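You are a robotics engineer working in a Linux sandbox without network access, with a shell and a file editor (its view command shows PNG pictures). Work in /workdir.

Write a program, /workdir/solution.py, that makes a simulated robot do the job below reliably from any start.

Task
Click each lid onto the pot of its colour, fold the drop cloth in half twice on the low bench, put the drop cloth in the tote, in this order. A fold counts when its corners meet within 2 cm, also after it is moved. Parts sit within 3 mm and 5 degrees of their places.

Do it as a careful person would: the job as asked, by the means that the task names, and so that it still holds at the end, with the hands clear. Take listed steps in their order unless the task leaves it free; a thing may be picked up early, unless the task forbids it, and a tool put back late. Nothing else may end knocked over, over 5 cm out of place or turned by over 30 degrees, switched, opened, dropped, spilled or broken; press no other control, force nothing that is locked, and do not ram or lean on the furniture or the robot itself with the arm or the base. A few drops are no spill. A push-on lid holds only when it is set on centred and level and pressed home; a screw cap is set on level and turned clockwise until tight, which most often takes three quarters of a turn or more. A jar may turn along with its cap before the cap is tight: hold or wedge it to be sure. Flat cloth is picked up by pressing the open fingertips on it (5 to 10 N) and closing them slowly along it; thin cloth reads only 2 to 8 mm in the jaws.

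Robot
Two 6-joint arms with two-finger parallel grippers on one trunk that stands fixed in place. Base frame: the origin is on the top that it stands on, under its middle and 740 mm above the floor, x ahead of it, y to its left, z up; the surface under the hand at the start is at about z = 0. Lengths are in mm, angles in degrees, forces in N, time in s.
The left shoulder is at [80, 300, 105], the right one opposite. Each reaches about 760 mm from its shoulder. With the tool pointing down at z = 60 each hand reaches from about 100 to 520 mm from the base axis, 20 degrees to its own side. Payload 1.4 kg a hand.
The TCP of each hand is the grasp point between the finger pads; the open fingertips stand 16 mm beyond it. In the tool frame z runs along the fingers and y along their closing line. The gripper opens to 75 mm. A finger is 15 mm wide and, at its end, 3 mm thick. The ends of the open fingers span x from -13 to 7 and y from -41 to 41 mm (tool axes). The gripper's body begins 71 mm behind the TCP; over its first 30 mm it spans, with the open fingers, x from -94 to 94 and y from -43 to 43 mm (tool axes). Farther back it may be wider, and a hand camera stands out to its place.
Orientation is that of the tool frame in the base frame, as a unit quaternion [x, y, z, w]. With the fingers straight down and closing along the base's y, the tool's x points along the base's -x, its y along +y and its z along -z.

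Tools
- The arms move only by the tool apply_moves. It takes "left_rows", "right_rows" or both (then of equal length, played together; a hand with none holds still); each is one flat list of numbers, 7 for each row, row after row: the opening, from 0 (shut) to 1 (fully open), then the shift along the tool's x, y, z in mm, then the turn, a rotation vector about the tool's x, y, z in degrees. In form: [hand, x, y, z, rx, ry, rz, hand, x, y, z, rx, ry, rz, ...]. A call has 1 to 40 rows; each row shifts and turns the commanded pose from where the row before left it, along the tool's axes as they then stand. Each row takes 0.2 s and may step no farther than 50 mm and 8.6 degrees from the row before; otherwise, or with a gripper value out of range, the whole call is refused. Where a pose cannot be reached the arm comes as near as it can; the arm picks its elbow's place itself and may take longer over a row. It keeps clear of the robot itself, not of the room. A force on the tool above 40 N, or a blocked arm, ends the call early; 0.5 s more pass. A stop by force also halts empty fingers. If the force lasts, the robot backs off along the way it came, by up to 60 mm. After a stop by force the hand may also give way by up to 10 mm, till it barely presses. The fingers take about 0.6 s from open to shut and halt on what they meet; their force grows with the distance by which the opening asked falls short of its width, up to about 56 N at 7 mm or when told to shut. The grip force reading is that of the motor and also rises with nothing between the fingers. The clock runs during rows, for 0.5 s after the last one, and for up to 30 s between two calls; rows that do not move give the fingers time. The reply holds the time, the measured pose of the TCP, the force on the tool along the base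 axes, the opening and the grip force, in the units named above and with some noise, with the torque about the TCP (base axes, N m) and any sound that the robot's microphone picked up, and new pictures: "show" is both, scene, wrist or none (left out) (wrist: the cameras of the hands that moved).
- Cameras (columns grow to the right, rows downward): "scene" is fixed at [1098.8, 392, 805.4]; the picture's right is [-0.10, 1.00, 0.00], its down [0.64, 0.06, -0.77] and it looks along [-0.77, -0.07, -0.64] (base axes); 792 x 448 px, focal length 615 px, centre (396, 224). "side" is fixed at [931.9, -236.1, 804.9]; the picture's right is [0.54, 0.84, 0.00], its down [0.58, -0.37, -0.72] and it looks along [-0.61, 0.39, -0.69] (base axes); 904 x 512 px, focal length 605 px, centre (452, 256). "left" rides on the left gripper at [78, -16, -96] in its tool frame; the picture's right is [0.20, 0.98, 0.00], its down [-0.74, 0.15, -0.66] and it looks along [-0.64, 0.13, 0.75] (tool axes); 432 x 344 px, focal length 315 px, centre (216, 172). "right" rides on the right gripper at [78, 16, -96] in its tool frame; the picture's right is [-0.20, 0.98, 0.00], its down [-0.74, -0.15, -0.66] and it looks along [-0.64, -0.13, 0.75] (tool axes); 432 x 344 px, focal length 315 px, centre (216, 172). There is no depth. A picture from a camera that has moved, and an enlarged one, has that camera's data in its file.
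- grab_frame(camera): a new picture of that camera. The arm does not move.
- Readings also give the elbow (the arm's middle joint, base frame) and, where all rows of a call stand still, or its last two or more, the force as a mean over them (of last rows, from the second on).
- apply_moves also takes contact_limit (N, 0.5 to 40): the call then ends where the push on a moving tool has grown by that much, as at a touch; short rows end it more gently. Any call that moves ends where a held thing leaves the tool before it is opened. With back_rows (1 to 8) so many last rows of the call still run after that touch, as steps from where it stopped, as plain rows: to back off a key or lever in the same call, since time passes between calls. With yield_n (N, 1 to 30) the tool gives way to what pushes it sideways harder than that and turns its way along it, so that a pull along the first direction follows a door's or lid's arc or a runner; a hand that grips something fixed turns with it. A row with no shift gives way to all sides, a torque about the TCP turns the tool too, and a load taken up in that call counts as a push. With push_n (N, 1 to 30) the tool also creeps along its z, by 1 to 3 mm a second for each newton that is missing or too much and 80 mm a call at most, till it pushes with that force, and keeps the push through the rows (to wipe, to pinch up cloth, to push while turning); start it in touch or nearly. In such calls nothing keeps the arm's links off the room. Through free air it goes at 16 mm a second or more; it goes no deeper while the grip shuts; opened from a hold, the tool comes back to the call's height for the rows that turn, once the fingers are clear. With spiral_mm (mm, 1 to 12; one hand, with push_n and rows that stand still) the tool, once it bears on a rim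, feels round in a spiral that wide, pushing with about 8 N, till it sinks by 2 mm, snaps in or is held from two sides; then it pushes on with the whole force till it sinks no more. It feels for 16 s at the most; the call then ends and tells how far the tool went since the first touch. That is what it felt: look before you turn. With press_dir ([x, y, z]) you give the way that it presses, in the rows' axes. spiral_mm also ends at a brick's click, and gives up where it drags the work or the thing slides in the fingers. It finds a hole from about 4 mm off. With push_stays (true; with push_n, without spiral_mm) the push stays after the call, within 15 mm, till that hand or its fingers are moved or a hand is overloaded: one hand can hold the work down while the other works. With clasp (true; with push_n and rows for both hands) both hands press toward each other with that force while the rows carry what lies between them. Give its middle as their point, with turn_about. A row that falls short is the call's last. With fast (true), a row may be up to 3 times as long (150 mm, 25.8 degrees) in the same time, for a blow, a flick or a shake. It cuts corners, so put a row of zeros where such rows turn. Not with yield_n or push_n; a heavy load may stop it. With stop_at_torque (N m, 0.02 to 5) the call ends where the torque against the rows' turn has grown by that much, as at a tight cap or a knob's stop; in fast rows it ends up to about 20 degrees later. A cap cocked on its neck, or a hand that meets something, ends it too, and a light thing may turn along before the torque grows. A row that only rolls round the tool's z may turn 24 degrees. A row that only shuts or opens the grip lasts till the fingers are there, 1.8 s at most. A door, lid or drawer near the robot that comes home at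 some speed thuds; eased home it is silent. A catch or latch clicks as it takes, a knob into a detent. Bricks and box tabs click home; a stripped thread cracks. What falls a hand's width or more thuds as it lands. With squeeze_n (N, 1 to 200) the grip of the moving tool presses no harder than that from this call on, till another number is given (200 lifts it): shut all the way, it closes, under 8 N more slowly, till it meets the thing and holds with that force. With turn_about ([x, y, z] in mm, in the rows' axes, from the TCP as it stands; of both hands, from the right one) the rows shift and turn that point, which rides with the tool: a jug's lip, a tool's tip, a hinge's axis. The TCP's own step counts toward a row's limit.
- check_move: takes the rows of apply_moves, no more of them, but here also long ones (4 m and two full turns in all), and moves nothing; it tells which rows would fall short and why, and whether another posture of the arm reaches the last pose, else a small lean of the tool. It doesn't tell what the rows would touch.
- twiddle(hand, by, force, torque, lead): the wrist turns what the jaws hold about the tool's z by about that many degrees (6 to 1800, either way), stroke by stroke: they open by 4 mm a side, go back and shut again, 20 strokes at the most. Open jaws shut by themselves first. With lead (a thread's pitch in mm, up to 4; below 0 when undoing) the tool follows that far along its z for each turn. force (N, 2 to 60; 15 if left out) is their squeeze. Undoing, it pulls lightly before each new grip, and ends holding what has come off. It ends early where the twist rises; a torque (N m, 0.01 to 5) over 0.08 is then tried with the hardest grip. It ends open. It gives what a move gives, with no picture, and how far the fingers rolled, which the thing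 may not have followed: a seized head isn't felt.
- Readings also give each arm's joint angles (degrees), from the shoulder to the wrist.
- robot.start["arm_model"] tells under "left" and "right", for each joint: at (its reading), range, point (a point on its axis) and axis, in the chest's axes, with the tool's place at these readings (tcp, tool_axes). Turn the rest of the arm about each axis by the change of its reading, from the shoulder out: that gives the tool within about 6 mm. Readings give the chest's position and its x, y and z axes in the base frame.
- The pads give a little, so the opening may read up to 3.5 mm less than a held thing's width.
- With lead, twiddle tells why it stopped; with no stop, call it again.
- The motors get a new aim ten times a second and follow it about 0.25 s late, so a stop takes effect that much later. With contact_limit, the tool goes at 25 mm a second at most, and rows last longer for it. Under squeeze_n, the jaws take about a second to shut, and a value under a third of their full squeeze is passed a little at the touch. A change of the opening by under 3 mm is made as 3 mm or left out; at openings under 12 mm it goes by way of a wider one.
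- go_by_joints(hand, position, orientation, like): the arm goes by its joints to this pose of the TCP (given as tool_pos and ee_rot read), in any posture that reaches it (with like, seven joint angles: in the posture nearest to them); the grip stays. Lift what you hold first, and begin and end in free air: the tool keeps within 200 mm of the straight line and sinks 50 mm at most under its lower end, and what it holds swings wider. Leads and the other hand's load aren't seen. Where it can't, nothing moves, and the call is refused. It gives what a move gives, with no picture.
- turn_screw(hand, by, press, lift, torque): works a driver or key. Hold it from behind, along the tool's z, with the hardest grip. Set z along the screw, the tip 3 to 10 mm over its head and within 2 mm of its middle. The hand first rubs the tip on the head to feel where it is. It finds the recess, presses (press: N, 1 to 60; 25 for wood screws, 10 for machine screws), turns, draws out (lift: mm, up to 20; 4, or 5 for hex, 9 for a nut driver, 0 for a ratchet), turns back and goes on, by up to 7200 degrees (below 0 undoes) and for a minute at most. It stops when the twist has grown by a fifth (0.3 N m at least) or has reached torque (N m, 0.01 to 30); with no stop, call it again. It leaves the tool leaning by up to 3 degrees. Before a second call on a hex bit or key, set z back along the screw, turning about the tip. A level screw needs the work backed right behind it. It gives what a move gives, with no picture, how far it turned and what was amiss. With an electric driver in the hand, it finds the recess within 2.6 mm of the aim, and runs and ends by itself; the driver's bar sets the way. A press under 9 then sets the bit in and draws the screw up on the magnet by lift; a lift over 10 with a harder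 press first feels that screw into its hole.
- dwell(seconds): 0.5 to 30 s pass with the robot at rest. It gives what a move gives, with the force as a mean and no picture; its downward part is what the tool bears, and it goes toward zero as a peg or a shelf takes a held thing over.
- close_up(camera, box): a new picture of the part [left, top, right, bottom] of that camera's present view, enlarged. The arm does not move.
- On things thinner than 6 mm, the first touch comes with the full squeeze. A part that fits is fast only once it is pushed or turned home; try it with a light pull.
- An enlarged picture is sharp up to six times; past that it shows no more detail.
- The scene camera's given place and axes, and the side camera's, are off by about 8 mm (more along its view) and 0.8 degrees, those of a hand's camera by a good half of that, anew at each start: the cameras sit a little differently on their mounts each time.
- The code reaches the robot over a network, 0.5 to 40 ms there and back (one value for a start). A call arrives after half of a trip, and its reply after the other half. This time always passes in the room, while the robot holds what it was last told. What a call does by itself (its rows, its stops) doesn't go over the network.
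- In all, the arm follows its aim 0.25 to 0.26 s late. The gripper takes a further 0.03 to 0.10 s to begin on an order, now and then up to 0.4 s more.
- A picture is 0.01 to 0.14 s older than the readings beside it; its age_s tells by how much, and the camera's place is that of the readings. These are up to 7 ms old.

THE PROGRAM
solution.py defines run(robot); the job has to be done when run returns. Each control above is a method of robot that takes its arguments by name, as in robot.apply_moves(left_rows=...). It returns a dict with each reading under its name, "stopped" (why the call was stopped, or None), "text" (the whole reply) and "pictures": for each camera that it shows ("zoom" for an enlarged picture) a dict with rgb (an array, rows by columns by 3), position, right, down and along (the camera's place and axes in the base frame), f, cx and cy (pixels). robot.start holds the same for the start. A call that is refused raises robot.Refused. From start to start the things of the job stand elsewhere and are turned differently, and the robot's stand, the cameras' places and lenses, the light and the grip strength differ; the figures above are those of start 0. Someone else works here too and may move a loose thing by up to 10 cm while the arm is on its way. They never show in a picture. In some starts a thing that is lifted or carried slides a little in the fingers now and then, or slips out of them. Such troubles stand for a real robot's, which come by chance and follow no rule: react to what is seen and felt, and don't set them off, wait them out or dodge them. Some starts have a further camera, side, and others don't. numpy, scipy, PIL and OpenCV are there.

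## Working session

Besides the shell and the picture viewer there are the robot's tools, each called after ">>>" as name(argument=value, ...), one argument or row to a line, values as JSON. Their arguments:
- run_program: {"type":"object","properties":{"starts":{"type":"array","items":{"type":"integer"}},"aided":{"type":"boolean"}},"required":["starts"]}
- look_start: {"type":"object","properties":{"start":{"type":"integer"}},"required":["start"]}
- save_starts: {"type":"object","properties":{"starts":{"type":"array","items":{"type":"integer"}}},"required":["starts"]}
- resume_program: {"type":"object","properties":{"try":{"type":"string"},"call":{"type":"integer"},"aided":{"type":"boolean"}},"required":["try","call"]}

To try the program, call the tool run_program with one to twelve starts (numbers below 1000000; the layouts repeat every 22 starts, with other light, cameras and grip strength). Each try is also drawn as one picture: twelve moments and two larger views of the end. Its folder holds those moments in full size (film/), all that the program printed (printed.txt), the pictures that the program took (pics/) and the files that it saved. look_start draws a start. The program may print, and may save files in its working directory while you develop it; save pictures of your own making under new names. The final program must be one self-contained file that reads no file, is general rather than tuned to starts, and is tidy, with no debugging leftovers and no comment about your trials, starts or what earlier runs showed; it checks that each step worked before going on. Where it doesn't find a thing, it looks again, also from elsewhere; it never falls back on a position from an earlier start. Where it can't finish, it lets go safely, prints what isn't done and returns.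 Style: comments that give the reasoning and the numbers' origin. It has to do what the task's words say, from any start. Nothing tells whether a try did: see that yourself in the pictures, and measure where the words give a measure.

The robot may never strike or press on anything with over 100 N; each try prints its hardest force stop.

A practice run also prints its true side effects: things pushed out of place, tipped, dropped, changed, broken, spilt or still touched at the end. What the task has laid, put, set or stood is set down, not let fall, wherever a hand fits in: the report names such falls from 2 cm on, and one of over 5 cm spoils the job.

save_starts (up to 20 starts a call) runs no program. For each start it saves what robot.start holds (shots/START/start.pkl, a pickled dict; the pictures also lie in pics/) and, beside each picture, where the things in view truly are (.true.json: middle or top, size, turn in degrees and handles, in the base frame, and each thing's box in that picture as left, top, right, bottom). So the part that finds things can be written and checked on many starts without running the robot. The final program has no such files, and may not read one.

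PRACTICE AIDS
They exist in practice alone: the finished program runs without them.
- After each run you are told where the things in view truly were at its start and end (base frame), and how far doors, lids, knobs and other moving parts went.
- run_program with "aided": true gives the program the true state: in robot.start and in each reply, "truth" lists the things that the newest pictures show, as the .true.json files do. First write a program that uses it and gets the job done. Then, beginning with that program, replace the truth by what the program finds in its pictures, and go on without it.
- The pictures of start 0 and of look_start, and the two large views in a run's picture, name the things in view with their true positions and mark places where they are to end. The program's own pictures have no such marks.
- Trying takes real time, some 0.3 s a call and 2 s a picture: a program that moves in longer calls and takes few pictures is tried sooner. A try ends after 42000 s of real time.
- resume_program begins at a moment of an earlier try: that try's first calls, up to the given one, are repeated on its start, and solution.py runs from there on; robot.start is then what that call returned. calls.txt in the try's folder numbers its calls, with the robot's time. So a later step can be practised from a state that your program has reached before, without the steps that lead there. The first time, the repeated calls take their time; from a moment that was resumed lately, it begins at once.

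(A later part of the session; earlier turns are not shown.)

```bash
cd /workdir/dev; cat ../runs/024_start14/notes.txt; tail -5 ../runs/024_start14/calls.txt; python3 tr.py 024 1 17 right | cut -c1-140; python3 pics.py 024_start14 '' 3
```

```text
7: pressed [ 3.6  1.9 -1.3] [-0.5, -2.0, 7.4] level -0.02
8:    ! 112.80 stopped in row 7 (right hand): the held thing left the tool; the commanded pose is now the measured one ['stopped in row 7 (right hand): the held thing left the tool; the commanded pose is now the measured one']
10: shut [ 3.5  0.1 -0.5] 8.20 7.60
65 121.2 s grab_frame
66 121.2 s grab_frame
67 127.4 s apply_moves
68 127.4 s grab_frame
69 127.5 s grab_frame
1 apply 2 99.0 [ 203.8 -518.6  240.7] F [-0.5 -0.2  0.5] q [-52.3 -24.9   0.  103.5  71.3  81.9 -91.2] 60.0 0.0 [[465.0, -485.0, 9.0]] 
2 apply 18 103.2 [ 375.2 -152.4   78.9] F [-2.6 -1.4 -1. ] q [ 25.6  12.9   0.  100.   52.   91.5   1.9] 60.0 0.1 [[465.0, -485.0, 9.0]] 
3 apply 1 103.9 [ 376.3 -152.    79.2] F [-1.8 -1.2 -0.9] q [25.6 12.9  0.  99.9 51.9 91.7  2.5] 60.0 0.1 [[465.0, -485.0, 9.0]] 
4 apply 7 105.9 [ 376.5 -151.1   43.5] F [ 0.5 -0.5  1.4] q [ 25.7  14.7   0.  106.   43.9  91.7   2.9] 60.0 0.1 [[465.0, -485.0, 9.0]] 
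5 apply 4 107.2 [ 376.5 -151.2   39.8] F [-1.9 -1.8  1.8] q [ 25.7  15.3   0.  106.1  43.7  91.8   2.9] 60.0 0.0 [[465.0, -485.0, 9.0]] 
6 apply 5 108.8 [ 376.8 -150.2   35.7] F [-1.9 -1.   4.3] q [ 25.7  16.2   0.  105.9  43.4  91.7   3. ] 60.0 0.4 [[465.0, -485.0, 9.0]] 
7 apply 3 109.9 [ 379.2 -149.1   30.6] F [-0.5 -2.   7.4] q [ 25.7  17.2   0.  105.7  42.8  91.7   3.2] 60.0 0.2 [[465.0, -485.0, 9.0]] 
8 apply 10 112.8 [ 379.1 -150.7   31.3] F [-0.2 -0.3  4.7] q [ 25.6  17.3   0.  105.4  43.3  92.1   3.2] 16.2 2.8 [[465.0, -485.0, 9.0]] sto
9 go_by 0 114.0 [ 379.2 -150.8   31.8] F [-0.3  0.2  3.8] q [ 25.6  17.3   0.  105.4  43.4  92.1   3.2] 16.3 1.7 [[465.0, -485.0, 9.0]] 
10 apply 2 115.0 [ 379.1 -150.7   31.3] F [-0.1 -1.4  4.4] q [ 25.7  17.3   0.  105.4  43.3  92.3   3.2] 8.2 7.6 [[465.0, -485.0, 9.0]] 
11 apply 1 115.7 [ 379.1 -150.6   31.3] F [-1.2 -0.9  4.6] q [ 25.7  17.3   0.  105.4  43.3  92.3   3.2] 8.2 7.7 [[465.0, -485.0, 9.0]] 
12 apply 24 121.1 [ 368.4 -158.3  635.2] F [0.2 0.2 1.7] q [24.9 -3.6  0.  39.2 36.4 90.9  1.7] 3.8 49.2 [] 
13 grab_frame
14 grab_frame
15 apply 28 127.4 [ 363.5 -321.6  196.3] F [0.  0.7 0.5] q [-32.7 -29.5   0.  163.8 -56.3  30.7   7.3] 3.8 49.2 [[465.0, -485.0, 9.0]] 
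16 grab_frame
17 grab_frame
7
```

View /workdir/view/a.png

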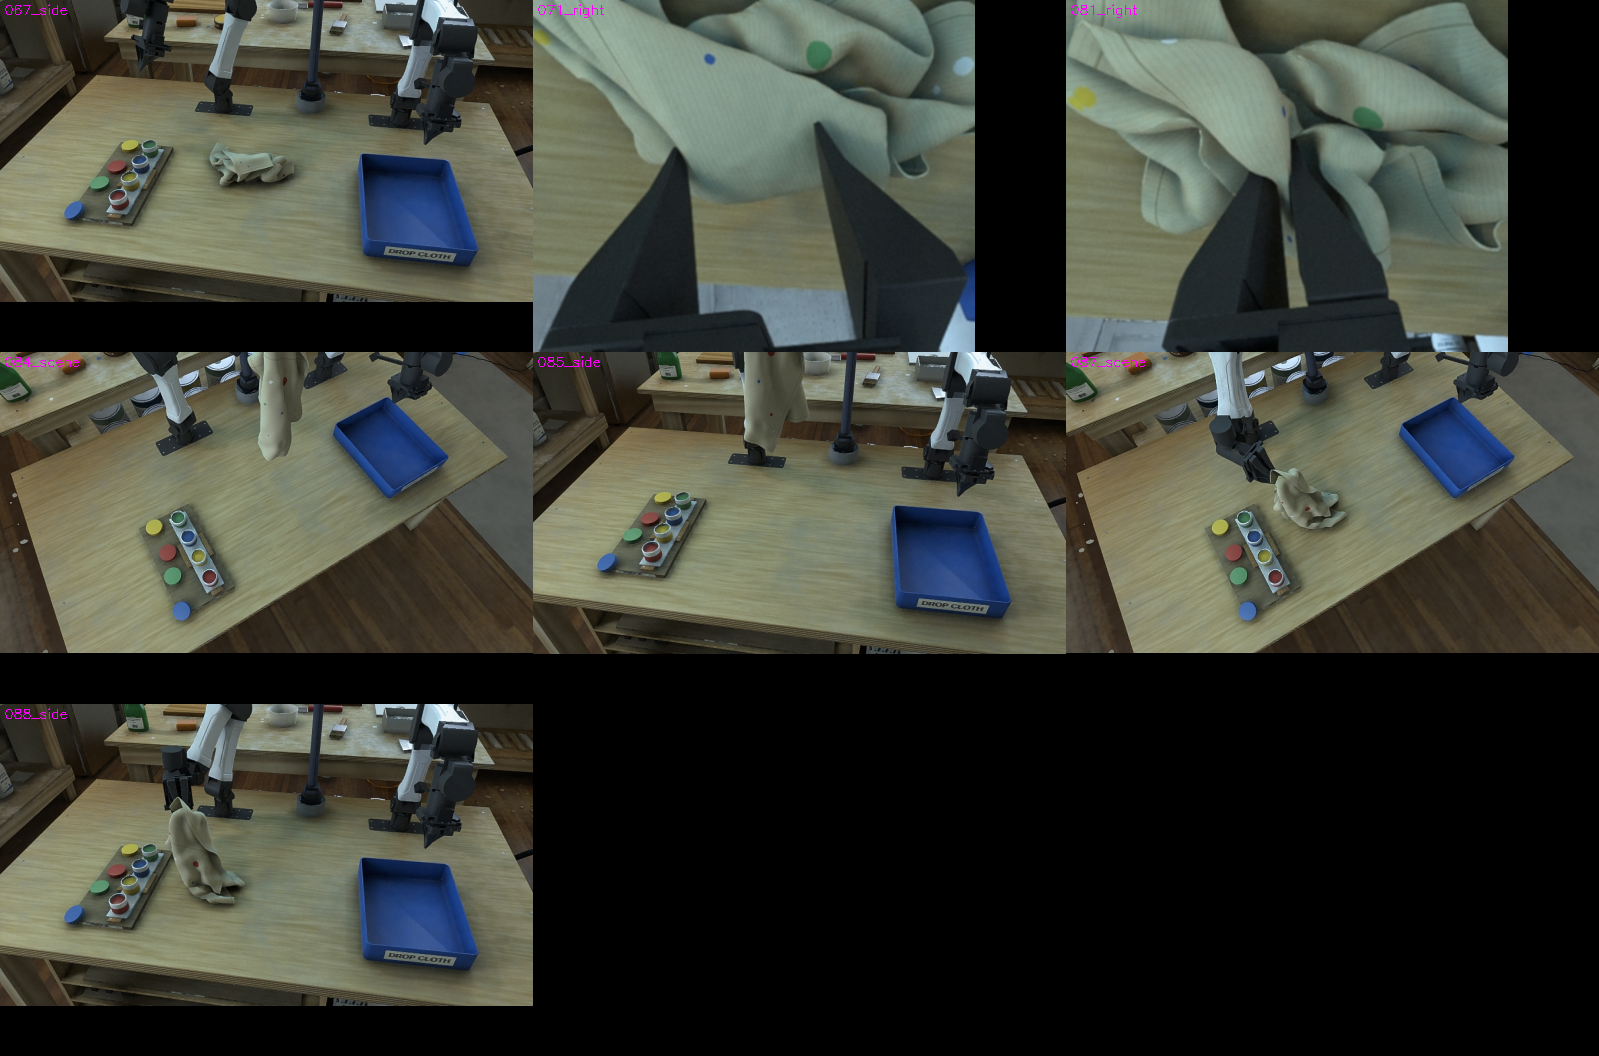

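```bash
cd /workdir; python3 - <<'EOF'
from sub import *
f='f_hands.py'
sub(f,"    low, high = arm.true_angles(arm.low + 12 * DEG), arm.true_angles(arm.high - 12 * DEG)\n",
"""    low, high = arm.true_angles(arm.low + 12 * DEG), arm.true_angles(arm.high - 12 * DEG)
    high[2] = 35 * DEG  # bent further, the elbow brings the hand too near the arm's foot
""")
between(f,'    def tip_path','        path = [q]','''    def tip_path(self, arm, tips, wish=None):
        """A joint path along these fingertip places. The attitude goes over to a new wish."""
        q, old = arm.q, arm.wish
        arm.wish = old if wish is None else wish
        wishes = pose_line((q[:3], old), (q[:3], arm.wish), len(tips) + 1)[1]
''')
sub(f,'''        self.set_jaws({arm: 0}, 10)
        self.bear(arm, 0 * UP, rest, 2)
''','''        for _ in range(3):
            if self.set_jaws({arm: 0}, int(arm.opening / 5) + 2):
                break
            self.bear(arm, -force * UP, rest)
        self.bear(arm, 0 * UP, rest, 2)
        arm.wish = tool
''')
sub('a_core.py',"        self.grip = self.opening / JAW\n","        self.grip = self.opening / JAW\n        self.wish = DOWN  # the tool's axes while it carries cloth, as far as the joints allow\n")
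sub('b_motion.py','np.ravel(rows[arm][first:first + 40]).tolist()','np.round(rows[arm][first:first + 40], 4).ravel().tolist()')
sub('b_motion.py','''            if self.reply["stopped"] or "out of reach" in self.reply["text"]:
                for arm in aims:
''','''            if self.reply["stopped"] or "out of reach" in self.reply["text"]:
                for arm in aims:
                    arm.grip = arm.grip if arm.opening < 6 else max(arm.grip, arm.opening / JAW)
''') if 0 else None
EOF
sh mk.sh <<'EOF'
def main(robot):
    m=load(robot,'024_start14',Hands);r,l=m.right,m.left
    r.wish=r.pose[1]
    m.carry({r:[r.tip+[30,0,120]]},{r:tool_axes(0,10*DEG)},150,0);c=both(m,'tail')
    tipc=c[0];d=unit((r.tip-tipc)*[1,1,0])
    pinch_at(m,l,at_height(tipc+30*d,1),34)
    m.carry({l:[l.tip+60*UP]},None,100);peek(m,'up')
    m.set_jaws({r:40},2);m.carry({r:[r.tip+[-60,-170,0]]},None,200)
    p=V(380,-60,640)
    m.carry({l:[p]},None,220,3);c=both(m,'hanging');print(l.tip,l.squeeze-l.empty)
    drop=c[:,2].min()
    m.carry({l:[p-(drop-10)*UP+[0,-100,0],p-(drop+90)*UP+[0,60,0]]},None,120,2);c=both(m,'tail')
    save(m)
EOF
```

```text
(no output)
```

>>> resume_program(
  try="024_start14",
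  call=69,
  aided=true,
)

```text
start 14: the program crashed; ended at 133 s after 3 calls; force stops 0; side effects: drop cloth is still touched; picture: runs/025_start14/film.png
truly, at the start (base frame, mm): pot lid middle [505.0, -539.0, 19.0], turned 90.0 degrees; pot lid middle [606.0, -557.0, 17.0], turned -102.0 degrees; pot lid middle [336.0, -526.0, 19.0], turned 15.0 degrees; pot lid middle [433.0, -523.0, 19.0], turned -173.0 degrees; drop cloth middle [376.0, -151.0, 23.0], its own corners [[318.0, -49.0, 7.0], [354.0, -150.0, 1.0], [272.0, -235.0, 1.0], [443.0, -167.0, 43.0]], 15% lying open; low bench top [300.0, -120.0, 0.0], turned 90.0 degrees; tote top [470.0, 280.0, 4.0], turned 91.0 degrees; tote middle [470.0, 280.0, 30.0], turned 91.0 degrees; paint pot board middle [465.0, -485.0, 9.0], turned 90.0 degrees; paint pot strip middle [465.0, -449.0, 33.0], turned 90.0 degrees
truly, at the end (base frame, mm): pot lid middle [505.0, -539.0, 19.0], turned 90.0 degrees; pot lid middle [606.0, -557.0, 17.0], turned -102.0 degrees; pot lid middle [336.0, -526.0, 19.0], turned 15.0 degrees; pot lid middle [433.0, -523.0, 19.0], turned -173.0 degrees; drop cloth middle [454.0, -310.0, 185.0], its own corners [[497.0, -272.0, 3.0], [463.0, -273.0, 1.0], [354.0, -291.0, 127.0], [467.0, -346.0, 336.0]], 8% lying open; low bench top [300.0, -120.0, 0.0], turned 90.0 degrees; tote top [470.0, 280.0, 4.0], turned 91.0 degrees; tote middle [470.0, 280.0, 30.0], turned 91.0 degrees; paint pot strip middle [465.0, -449.0, 33.0], turned 90.0 degrees; paint pot board middle [465.0, -485.0, 9.0], turned 90.0 degrees
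tail t=133 [[497, -272, 3], [462, -273, 1], [354, -290, 127], [467, -346, 336]] sides [ 35.1 166.8 244.1 342.4] open 0.08 top 358.0
Traceback (most recent call last):
  File "solution.py", line 1678, in run
    main(robot if type(robot).__name__ == 'Replay' else Recorder(robot))
    ~~~~^^^^^^^^^^^^^^^^^^^^^^^^^^^^^^^^^^^^^^^^^^^^^^^^^^^^^^^^^^^^^^^^
  File "solution.py", line 1727, in main
    pinch_at(m,l,at_height(tipc+30*d,1),34)
    ~~~~~~~~^^^^^^^^^^^^^^^^^^^^^^^^^^^^^^^
  File "solution.py", line 1711, in pinch_at
    tool,cost=m.plan_pinch(arm,place,opening,closing);print('pinch',arm.name,place,'cost %.1f'%cost,'lean %.0f'%(np.arccos(-tool[2,2])/DEG),'closing %.0f'%(heading(tool[:,1])/DEG))
                                                                                                                            ~~~~^^^^^
TypeError: 'NoneType' object is not subscriptable
```

```bash
cd /workdir; cat >> exp/util.py <<'EOF'
def lay_tail(m,a,T,d,length,s=90,drag=230):
    m.carry({a:[at_height(T-80*d,length+15)]},None,220,2)
    m.carry({a:[at_height(T+(drag*.5-80)*d,length-s*.6),at_height(T+(drag-80)*d,length-s)]},None,120,1)
EOF
sh mk.sh <<'EOF'
def main(robot):
    m=load(robot,'024_start14',Hands);r,l=m.right,m.left
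    r.wish=tool_axes(0,10*DEG)
    lay_tail(m,r,V(380,-60,0),V(0,-1,0),335);c=both(m,'tail')
    save(m)
    tipc=c[0];d=unit((r.tip-tipc)*[1,1,0])
    pinch_at(m,l,at_height(tipc+30*d,1),34)
    m.carry({l:[l.tip+60*UP]},None,100);peek(m,'up')
    m.set_jaws({r:40},2);m.carry({r:[r.tip+[-60,-170,0]]},None,200)
    p=V(380,-60,640)
    m.carry({l:[p]},None,220,3);c=both(m,'hanging');print(l.tip,l.squeeze-l.empty)
    lay_tail(m,l,V(380,-130,0),V(0,1,0),640-c[:,2].min());c=both(m,'tail')
    save(m)
EOF
```

```text
(no output)
```

>>> resume_program(
  try="024_start14",
  call=69,
  aided=true,
)

```text
start 14: the program crashed; ended at 167 s after 22 calls; force stops 0; side effects: none; picture: runs/026_start14/film.png
truly, at the start (base frame, mm): pot lid middle [505.0, -539.0, 19.0], turned 90.0 degrees; pot lid middle [606.0, -557.0, 17.0], turned -102.0 degrees; pot lid middle [336.0, -526.0, 19.0], turned 15.0 degrees; pot lid middle [433.0, -523.0, 19.0], turned -173.0 degrees; drop cloth middle [376.0, -151.0, 23.0], its own corners [[318.0, -49.0, 7.0], [354.0, -150.0, 1.0], [272.0, -235.0, 1.0], [443.0, -167.0, 43.0]], 15% lying open; low bench top [300.0, -120.0, 0.0], turned 90.0 degrees; tote top [470.0, 280.0, 4.0], turned 91.0 degrees; tote middle [470.0, 280.0, 30.0], turned 91.0 degrees; paint pot board middle [465.0, -485.0, 9.0], turned 90.0 degrees; paint pot strip middle [465.0, -449.0, 33.0], turned 90.0 degrees
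truly, at the end (base frame, mm): pot lid middle [505.0, -539.0, 19.0], turned 90.0 degrees; pot lid middle [606.0, -557.0, 17.0], turned -102.0 degrees; pot lid middle [336.0, -526.0, 19.0], turned 15.0 degrees; pot lid middle [433.0, -523.0, 19.0], turned -173.0 degrees; drop cloth middle [389.0, -193.0, 23.0], its own corners [[445.0, -56.0, 2.0], [435.0, -79.0, 3.0], [267.0, -168.0, 2.0], [386.0, -273.0, 51.0]], 18% lying open; low bench top [300.0, -120.0, 0.0], turned 90.0 degrees; tote top [470.0, 280.0, 4.0], turned 91.0 degrees; paint pot strip middle [465.0, -449.0, 33.0], turned 90.0 degrees; paint pot board middle [465.0, -485.0, 9.0], turned 90.0 degrees
tail t=136 [[437, -55, 6], [420, -78, 3], [295, -177, 81], [424, -238, 270]] sides [ 28.8 177.5 236.8 321.5] open 0.13 top 294.0
pinch left [425.7 -82.8   1. ] cost 1.8 lean 20 closing 44
  squeeze -40.1 0.0
up t=159 [[446, -57, 2], [429, -77, 3], [297, -179, 80], [423, -240, 269]] sides [ 26.3 183.7 235.2 324.5] open 0.14 top 292.0
hanging t=167 [[445, -56, 2], [435, -79, 3], [267, -168, 2], [386, -273, 51]] sides [ 25.1 190.1 166.1 230.2] open 0.18 top 81.0
[380.6 -56.1 640.7] -40.699999999999996
Traceback (most recent call last):
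  File "solution.py", line 1678, in run
    main(robot if type(robot).__name__ == 'Replay' else Recorder(robot))
    ~~~~^^^^^^^^^^^^^^^^^^^^^^^^^^^^^^^^^^^^^^^^^^^^^^^^^^^^^^^^^^^^^^^^
  File "solution.py", line 1736, in main
    lay_tail(m,l,V(380,-130,0),V(0,1,0),640-c[:,2].min());c=both(m,'tail')
    ~~~~~~~~^^^^^^^^^^^^^^^^^^^^^^^^^^^^^^^^^^^^^^^^^^^^^
  File "solution.py", line 1723, in lay_tail
    m.carry({a:[at_height(T-80*d,length+15)]},None,220,2)
    ~~~~~~~^^^^^^^^^^^^^^^^^^^^^^^^^^^^^^^^^^^^^^^^^^^^^^
  File "solution.py", line 1614, in carry
    paths = {arm: self.tip_path(arm, through([arm.tip, *stops], max(4, 48 // len(stops))),
                  ~~~~~~~~~~~~~^^^^^^^^^^^^^^^^^^^^^^^^^^^^^^^^^^^^^^^^^^^^^^^^^^^^^^^^^^^
  File "solution.py", line 1609, in tip_path
    raise Trouble(f"the {arm.name} arm cannot reach")
<run_path>.Trouble: the left arm cannot reach
```

```bash
cd /workdir/dev; cat ../runs/026_start14/notes.txt;  python3 pics.py 026_start14 '' 4
```

```text
12: pressed [-2.3  1.4 -4.1] [-0.3, 0.8, 6.4] level -0.45
14: shut [-1.5  0.9 -2.3] 0.00 4.50
8
```

View /workdir/view/a.png

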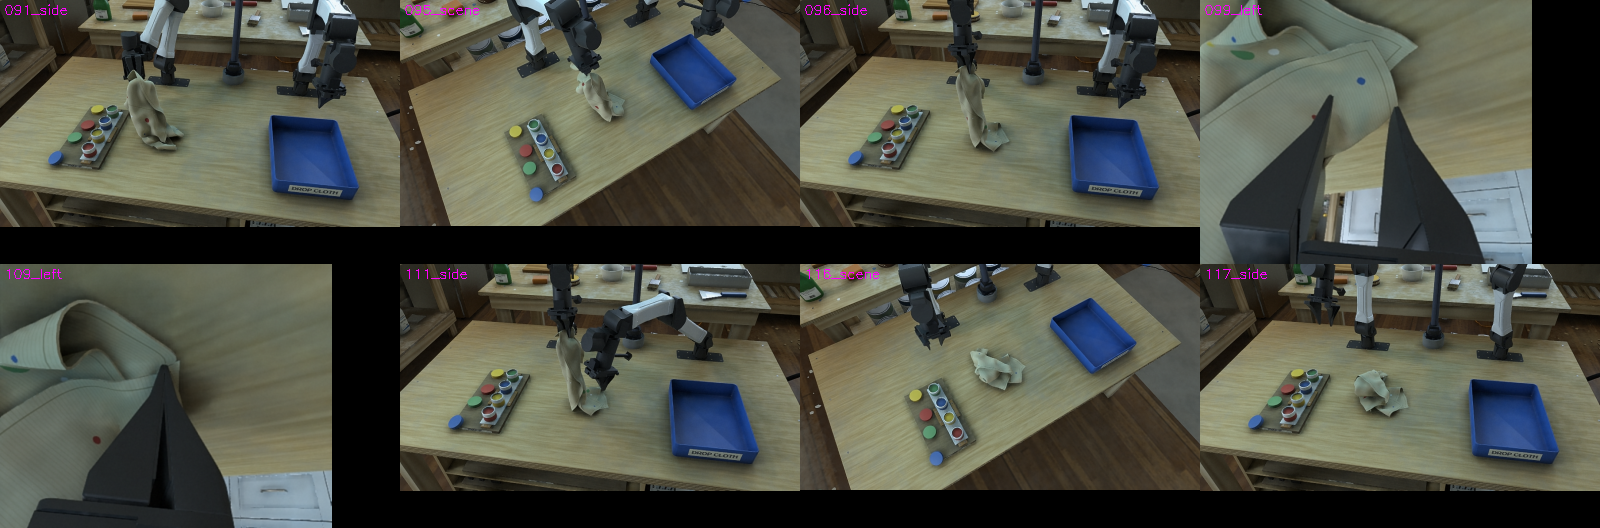

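```bash
cd /workdir/dev; python3 tr.py 026 5 20 left | cut -c1-140; python3 -c "
from replay import *
import numpy as np
rec=records('026');print(np.reshape(rec[13][1]['left_rows'],(-1,7)));print(rec[13][2]['text'][-600:])"; cat rob.py | head -80
```

```text
5 apply 2 137.6 [409.9 291.9 195.7] F [-0.7 -0.4 -0.4] q [ 1.1 13.3  0.  72.8 76.7 90.2  2.3] 34.0 0.1 [[465.0, -485.0, 9.0]] 
6 apply 11 140.3 [420.  -88.8  72.8] F [-3.4  3.2 -1.3] q [47.4 52.   0.  41.7 63.2 91.1  2.2] 34.0 0.1 [[465.0, -485.0, 9.0]] 
7 apply 1 141.1 [420.2 -88.8  72.8] F [-2.3  3.6 -2.5] q [47.4 52.   0.  41.7 63.2 91.1  2.2] 34.0 0.1 [[465.0, -485.0, 9.0]] 
8 apply 7 143.0 [424.4 -82.   28.4] F [ 2.7 -3.3  0.6] q [46.3 51.3  0.  53.  53.6 90.4  1.9] 34.0 0.0 [[465.0, -485.0, 9.0]] 
9 apply 4 144.4 [425.  -86.5  32.7] F [ 0.5 -1.9 -0.8] q [46.6 51.2  0.  52.4 53.3 90.3  1.8] 34.0 0.2 [[465.0, -485.0, 9.0]] 
10 apply 4 145.7 [423.4 -85.9  34.4] F [ 1.6 -0.6  0.4] q [46.7 50.4  0.  53.5 52.8 90.2  1.6] 34.0 0.0 [[465.0, -485.0, 9.0]] 
11 apply 5 147.3 [422.9 -86.   32.6] F [-0.3  0.7  0.5] q [46.7 50.5  0.  53.7 52.7 90.2  1.6] 34.0 0.1 [[465.0, -485.0, 9.0]] 
12 apply 3 148.4 [421.5 -85.5  25.1] F [-0.3  0.8  6.4] q [46.8 51.3  0.  53.7 52.7 90.1  1.5] 34.0 0.2 [[465.0, -485.0, 9.0]] 
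13 apply 8 155.6 [421.4 -85.6  25. ] F [-0.4  1.   7.1] q [46.7 51.4  0.  53.7 52.7 90.   1.5] 0.0 4.1 [[465.0, -485.0, 9.0]] 
14 apply 2 156.5 [422.2 -85.9  27. ] F [ 1.6 -1.4  3.9] q [46.7 51.2  0.  53.6 52.7 90.1  1.5] 0.0 4.5 [[465.0, -485.0, 9.0]] 
15 apply 1 157.2 [422.2 -86.   27.2] F [ 2.7 -2.2  4.4] q [46.7 51.2  0.  53.6 52.7 90.1  1.5] 0.0 4.7 [[465.0, -485.0, 9.0]] 
16 apply 5 158.8 [423.4 -83.8  90.4] F [-3.7  4.6 -1.9] q [46.8 50.5  0.  40.7 64.5 91.4  2.4] 0.0 4.1 [[465.0, -485.0, 9.0]] 
17 grab_frame
18 apply 0 160.2 [422.1 -82.6  88.8] F [-2.5  3.7 -1.3] q [46.8 50.7  0.  40.7 65.  91.4  2.4] 0.0 4.7 [[465.0, -485.0, 9.0]] 
19 apply 0 162.2 [422.  -82.8  88.8] F [-2.2  3.7 -1.7] q [46.9 50.7  0.  40.7 65.  91.4  2.4] 0.0 4.3 [[465.0, -485.0, 9.0]] 
20 apply 19 166.6 [356.2 -36.4 655.9] F [-0.1  0.3 -0.1] q [48.9 11.1  0.  39.   8.1 91.6  3.3] 0.0 4.1 [[465.0, -485.0, 9.0]] 
[[0.3967 0.     0.     0.     0.     0.     0.    ]
 [0.34   0.     0.     0.     0.     0.     0.    ]
 [0.2833 0.     0.     0.     0.     0.     0.    ]
 [0.2267 0.     0.     0.     0.     0.     0.    ]
 [0.17   0.     0.     0.     0.     0.     0.    ]
 [0.1133 0.     0.     0.     0.     0.     0.    ]
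 [0.0567 0.     0.     0.     0.     0.     0.    ]
 [0.     0.     0.     0.     0.     0.     0.    ]]
er_force: 4.1
left_joint angles: [46.7, 51.4, 0.0, 53.7, 52.7, 90.0, 1.5]
left_elbow: [215.0, 135.1, 270.0]
right_tool_pos: [377.1, -204.5, 267.5]
right_ee_rot: [0.021, 0.966, 0.052, 0.251]
right_force: [1.8, 1.1, 1.8]
right_mean force: [1.59, 0.95, 1.23]
right_ft_torque: [0.08, 0.02, 0.0]
right_opening: 3.8
right_gripper_force: 48.9
right_joint angles: [15.8, 2.6, 0.0, 70.5, 77.3, 92.6, 17.6]
right_elbow: [91.1, -291.0, 368.9]
left joints allow a turn about the tool's z of: [120.0, -120.0]
chest position: [0.2, 0.0, 105.0]
chest axes: [[1.0, 0.0, 0.0001], [0.0, 1.0, 0.0], [-0.0001, 0.0, 1.0]]
import numpy as np, time
from kin import *
np.set_printoptions(precision=1,suppress=True,linewidth=170)
class Bot:
    def __init__(s,robot,cmd=None):
        s.r=robot;s.last=robot.start;s.cmd={};s.grip={};s.truth=robot.start.get('truth')
        for h in SIDE:
            s.cmd[h]=s.pose(h);s.grip[h]=1.0 if s.last[h+'_opening']>60 else 0.0
    def pose(s,h):
        return np.array(s.last[h+'_tool_pos'],float),Ro.from_quat(s.last[h+'_ee_rot']).as_matrix()
    def rows(s,h,way,step=30,turn=7,n=None):
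        p,R=s.cmd[h];out=[]
        for k,(p1,R1) in enumerate(way):
            p1=np.asarray(p1,float);rv=Ro.from_matrix(R.T@R1).as_rotvec()
            m=n[k] if n else max(1,int(np.ceil(max(np.linalg.norm(p1-p)/step,np.degrees(np.linalg.norm(rv))/turn))))
            dR=Ro.from_rotvec(rv/m).as_matrix();d=(p1-p)/m
            for i in range(m):
                out.append([s.grip[h],*(R.T@d),*np.degrees(rv/m)]);R=R@dR
            p,R=p1,R1
        return out
    def play(s,rows,**kw):
        n=len(next(iter(rows.values())))
        for i in range(0,n,40):
            t=time.time()
            r=s.r.apply_moves(**{h+'_rows':[float(x) for row in v[i:i+40] for x in row] for h,v in rows.items()},**kw)
            s.note(r)
            extra=[l for l in r['text'].split('\n') if not any(l.startswith(a) for a in ('clock','left_','right_','chest','left joints','right joints'))]
            if extra or r['stopped']: print('   !',r['stopped'],extra)
            if r['stopped'] or any('out of reach' in l for l in extra): return False
        return True
    def note(s,r):
        s.last=r
        if 'truth' in r: s.truth=r['truth']
    def go(s,h,p,R=None,step=30,turn=7,**kw):
        return s.path(h,[(p,s.cmd[h][1] if R is None else R)],step,turn,**kw)
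    def path(s,h,way,step=30,turn=7,**kw):
        ok=s.play({h:s.rows(h,way,step,turn)},**kw)
        s.cmd[h]=(np.array(way[-1][0],float),way[-1][1]) if ok else s.pose(h)
        return ok
    def both(s,way,step=30,turn=7,**kw):
        cur={h:s.cmd[h] for h in way};n=[]
        for k in range(len(way['left'])):
            m=1
            for h in way:
                p,R=cur[h];p1,R1=way[h][k]
                m=max(m,np.linalg.norm(np.asarray(p1)-p)/step,np.degrees(Ro.from_matrix(R.T@R1).magnitude())/turn);cur[h]=(np.array(p1,float),R1)
            n.append(int(np.ceil(m)))
        ok=s.play({h:s.rows(h,way[h],n=n) for h in way},**kw)
        for h in way: s.cmd[h]=cur[h] if ok else s.pose(h)
        return ok
    def jaw(s,h,g,n=1,**kw):
        g0=s.grip[h];s.grip[h]=g
        return s.play({h:[[g0+(g-g0)*(i+1)/n,0,0,0,0,0,0] for i in range(n)]},**kw)
    def show(s,h,tag=''):
        p,R=s.pose(h);c,Rc=s.cmd[h]
        print(f"{tag} t={s.last['clock']} {h} pos",p,'off',p-c,'rot',np.degrees(Ro.from_matrix(R@Rc.T).as_rotvec()),'F',s.last[h+'_force'],'open',s.last[h+'_opening'],s.last[h+'_gripper_force'])
    def pic(s,cam,box=None):
        r=s.r.grab_frame(camera=cam) if box is None else s.r.close_up(camera=cam,box=[int(x) for x in box])
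        if 'truth' in r: s.truth=r['truth']
        return r['pictures'][cam if box is None else 'zoom']
    def cloth(s):
        for t in s.truth or []:
            if t['name']=='drop cloth': return t
def azim(h,p): return np.degrees(np.arctan2(p[1]-300*SIDE[h],p[0]-60))
def easy(h,p,roll=0,least=0):
    az=azim(h,p)
    for t in range(least,121,3):
        R=tool(az,t,az)@rz(np.radians(roll))
        if margin(h,p,R)>4: return R
    raise ValueError(('no reach',h,p))
def line(b,h,p,roll=0,least=0,n=6):
    p0=b.cmd[h][0];p=np.array(p,float)
    return [(p0+(p-p0)*t,easy(h,p0+(p-p0)*t,roll,least)) for t in np.linspace(0,1,n+1)[1:]]
```

```bash
cd /workdir && ls && wc -l src/*.py dev/*.py exp/*.py && cat build.py mk.sh sub.py && ls runs
```

```text
build.py
dev
exp
mk.sh
pics
runs
shots
solution.py
src
start0
sub.py
truth.py
view
   306 src/a_core.py
   262 src/b_motion.py
   382 src/c_sight.py
   369 src/d_survey.py
   248 src/e_lids.py
    86 src/f_hands.py
    16 dev/an1.py
    22 dev/an10.py
    33 dev/an2.py
    18 dev/an3.py
    16 dev/an4.py
    14 dev/an5.py
    17 dev/an6.py
    38 dev/an7.py
    44 dev/an8.py
    31 dev/an9.py
    33 dev/cam.py
    14 dev/dbg.py
    51 dev/devtools.py
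    53 dev/kin.py
  1656 dev/lib.py
    14 dev/pics.py
    85 dev/pots0.py
    29 dev/replay.py
    73 dev/rob.py
    10 dev/tr.py
    29 exp/_x.py
     5 exp/c0.py
     8 exp/c1.py
    16 exp/e1.py
    19 exp/e2.py
     4 exp/e3.py
    25 exp/e4.py
  1570 exp/sol020.py
    16 exp/util.py
  5612 total
import sys,glob,re
src=''.join(open(f).read() for f in sorted(glob.glob('/workdir/src/[a-y]_*.py')))
open('/workdir/dev/lib.py','w').write(src+'\ndef note(*a): print(*a)\ndef keep(*a): pass\n')
if len(sys.argv)>1:
    open('/workdir/solution.py','w').write(src+'\n\n'+open('/workdir/dev/devtools.py').read()+'\n\n'+open(sys.argv[1]).read())
else:
    src+=open(glob.glob('/workdir/src/z_*.py')[0]).read()
    open('/workdir/solution.py','w').write(re.sub(r'(?m)^ *(note|keep)\(.*\n','',src))
cd /workdir; cat exp/util.py - > exp/_x.py; python3 build.py exp/_x.py
def sub(path,old,new,count=1):
    path='/workdir/src/'+path if '/' not in path else path
    s=open(path).read(); assert old in s,(path,old); open(path,'w').write(s.replace(old,new,count))
def between(path,start,end,new):
    path='/workdir/src/'+path if '/' not in path else path
    s=open(path).read(); a=s.index(start); b=s.index(end,a) if end else len(s); open(path,'w').write(s[:a]+new+s[b:])
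003_start0
004_start2
005_start8
006_start18
006_start6
006_start9
007_start14
008_start14
009_start1
009_start6
010_start1
011_start0
011_start14
012_start0
012_start14
013_start14
014_start0
014_start14
014_start7
015_start14
016_start0
016_start14
017_start0
017_start14
018_start0
019_start0
020_start0
020_start14
020_start7
021_start14
021_start16
021_start21
021_start7
022_start0
023_start0
023_start14
024_start14
025_start14
026_start14
```

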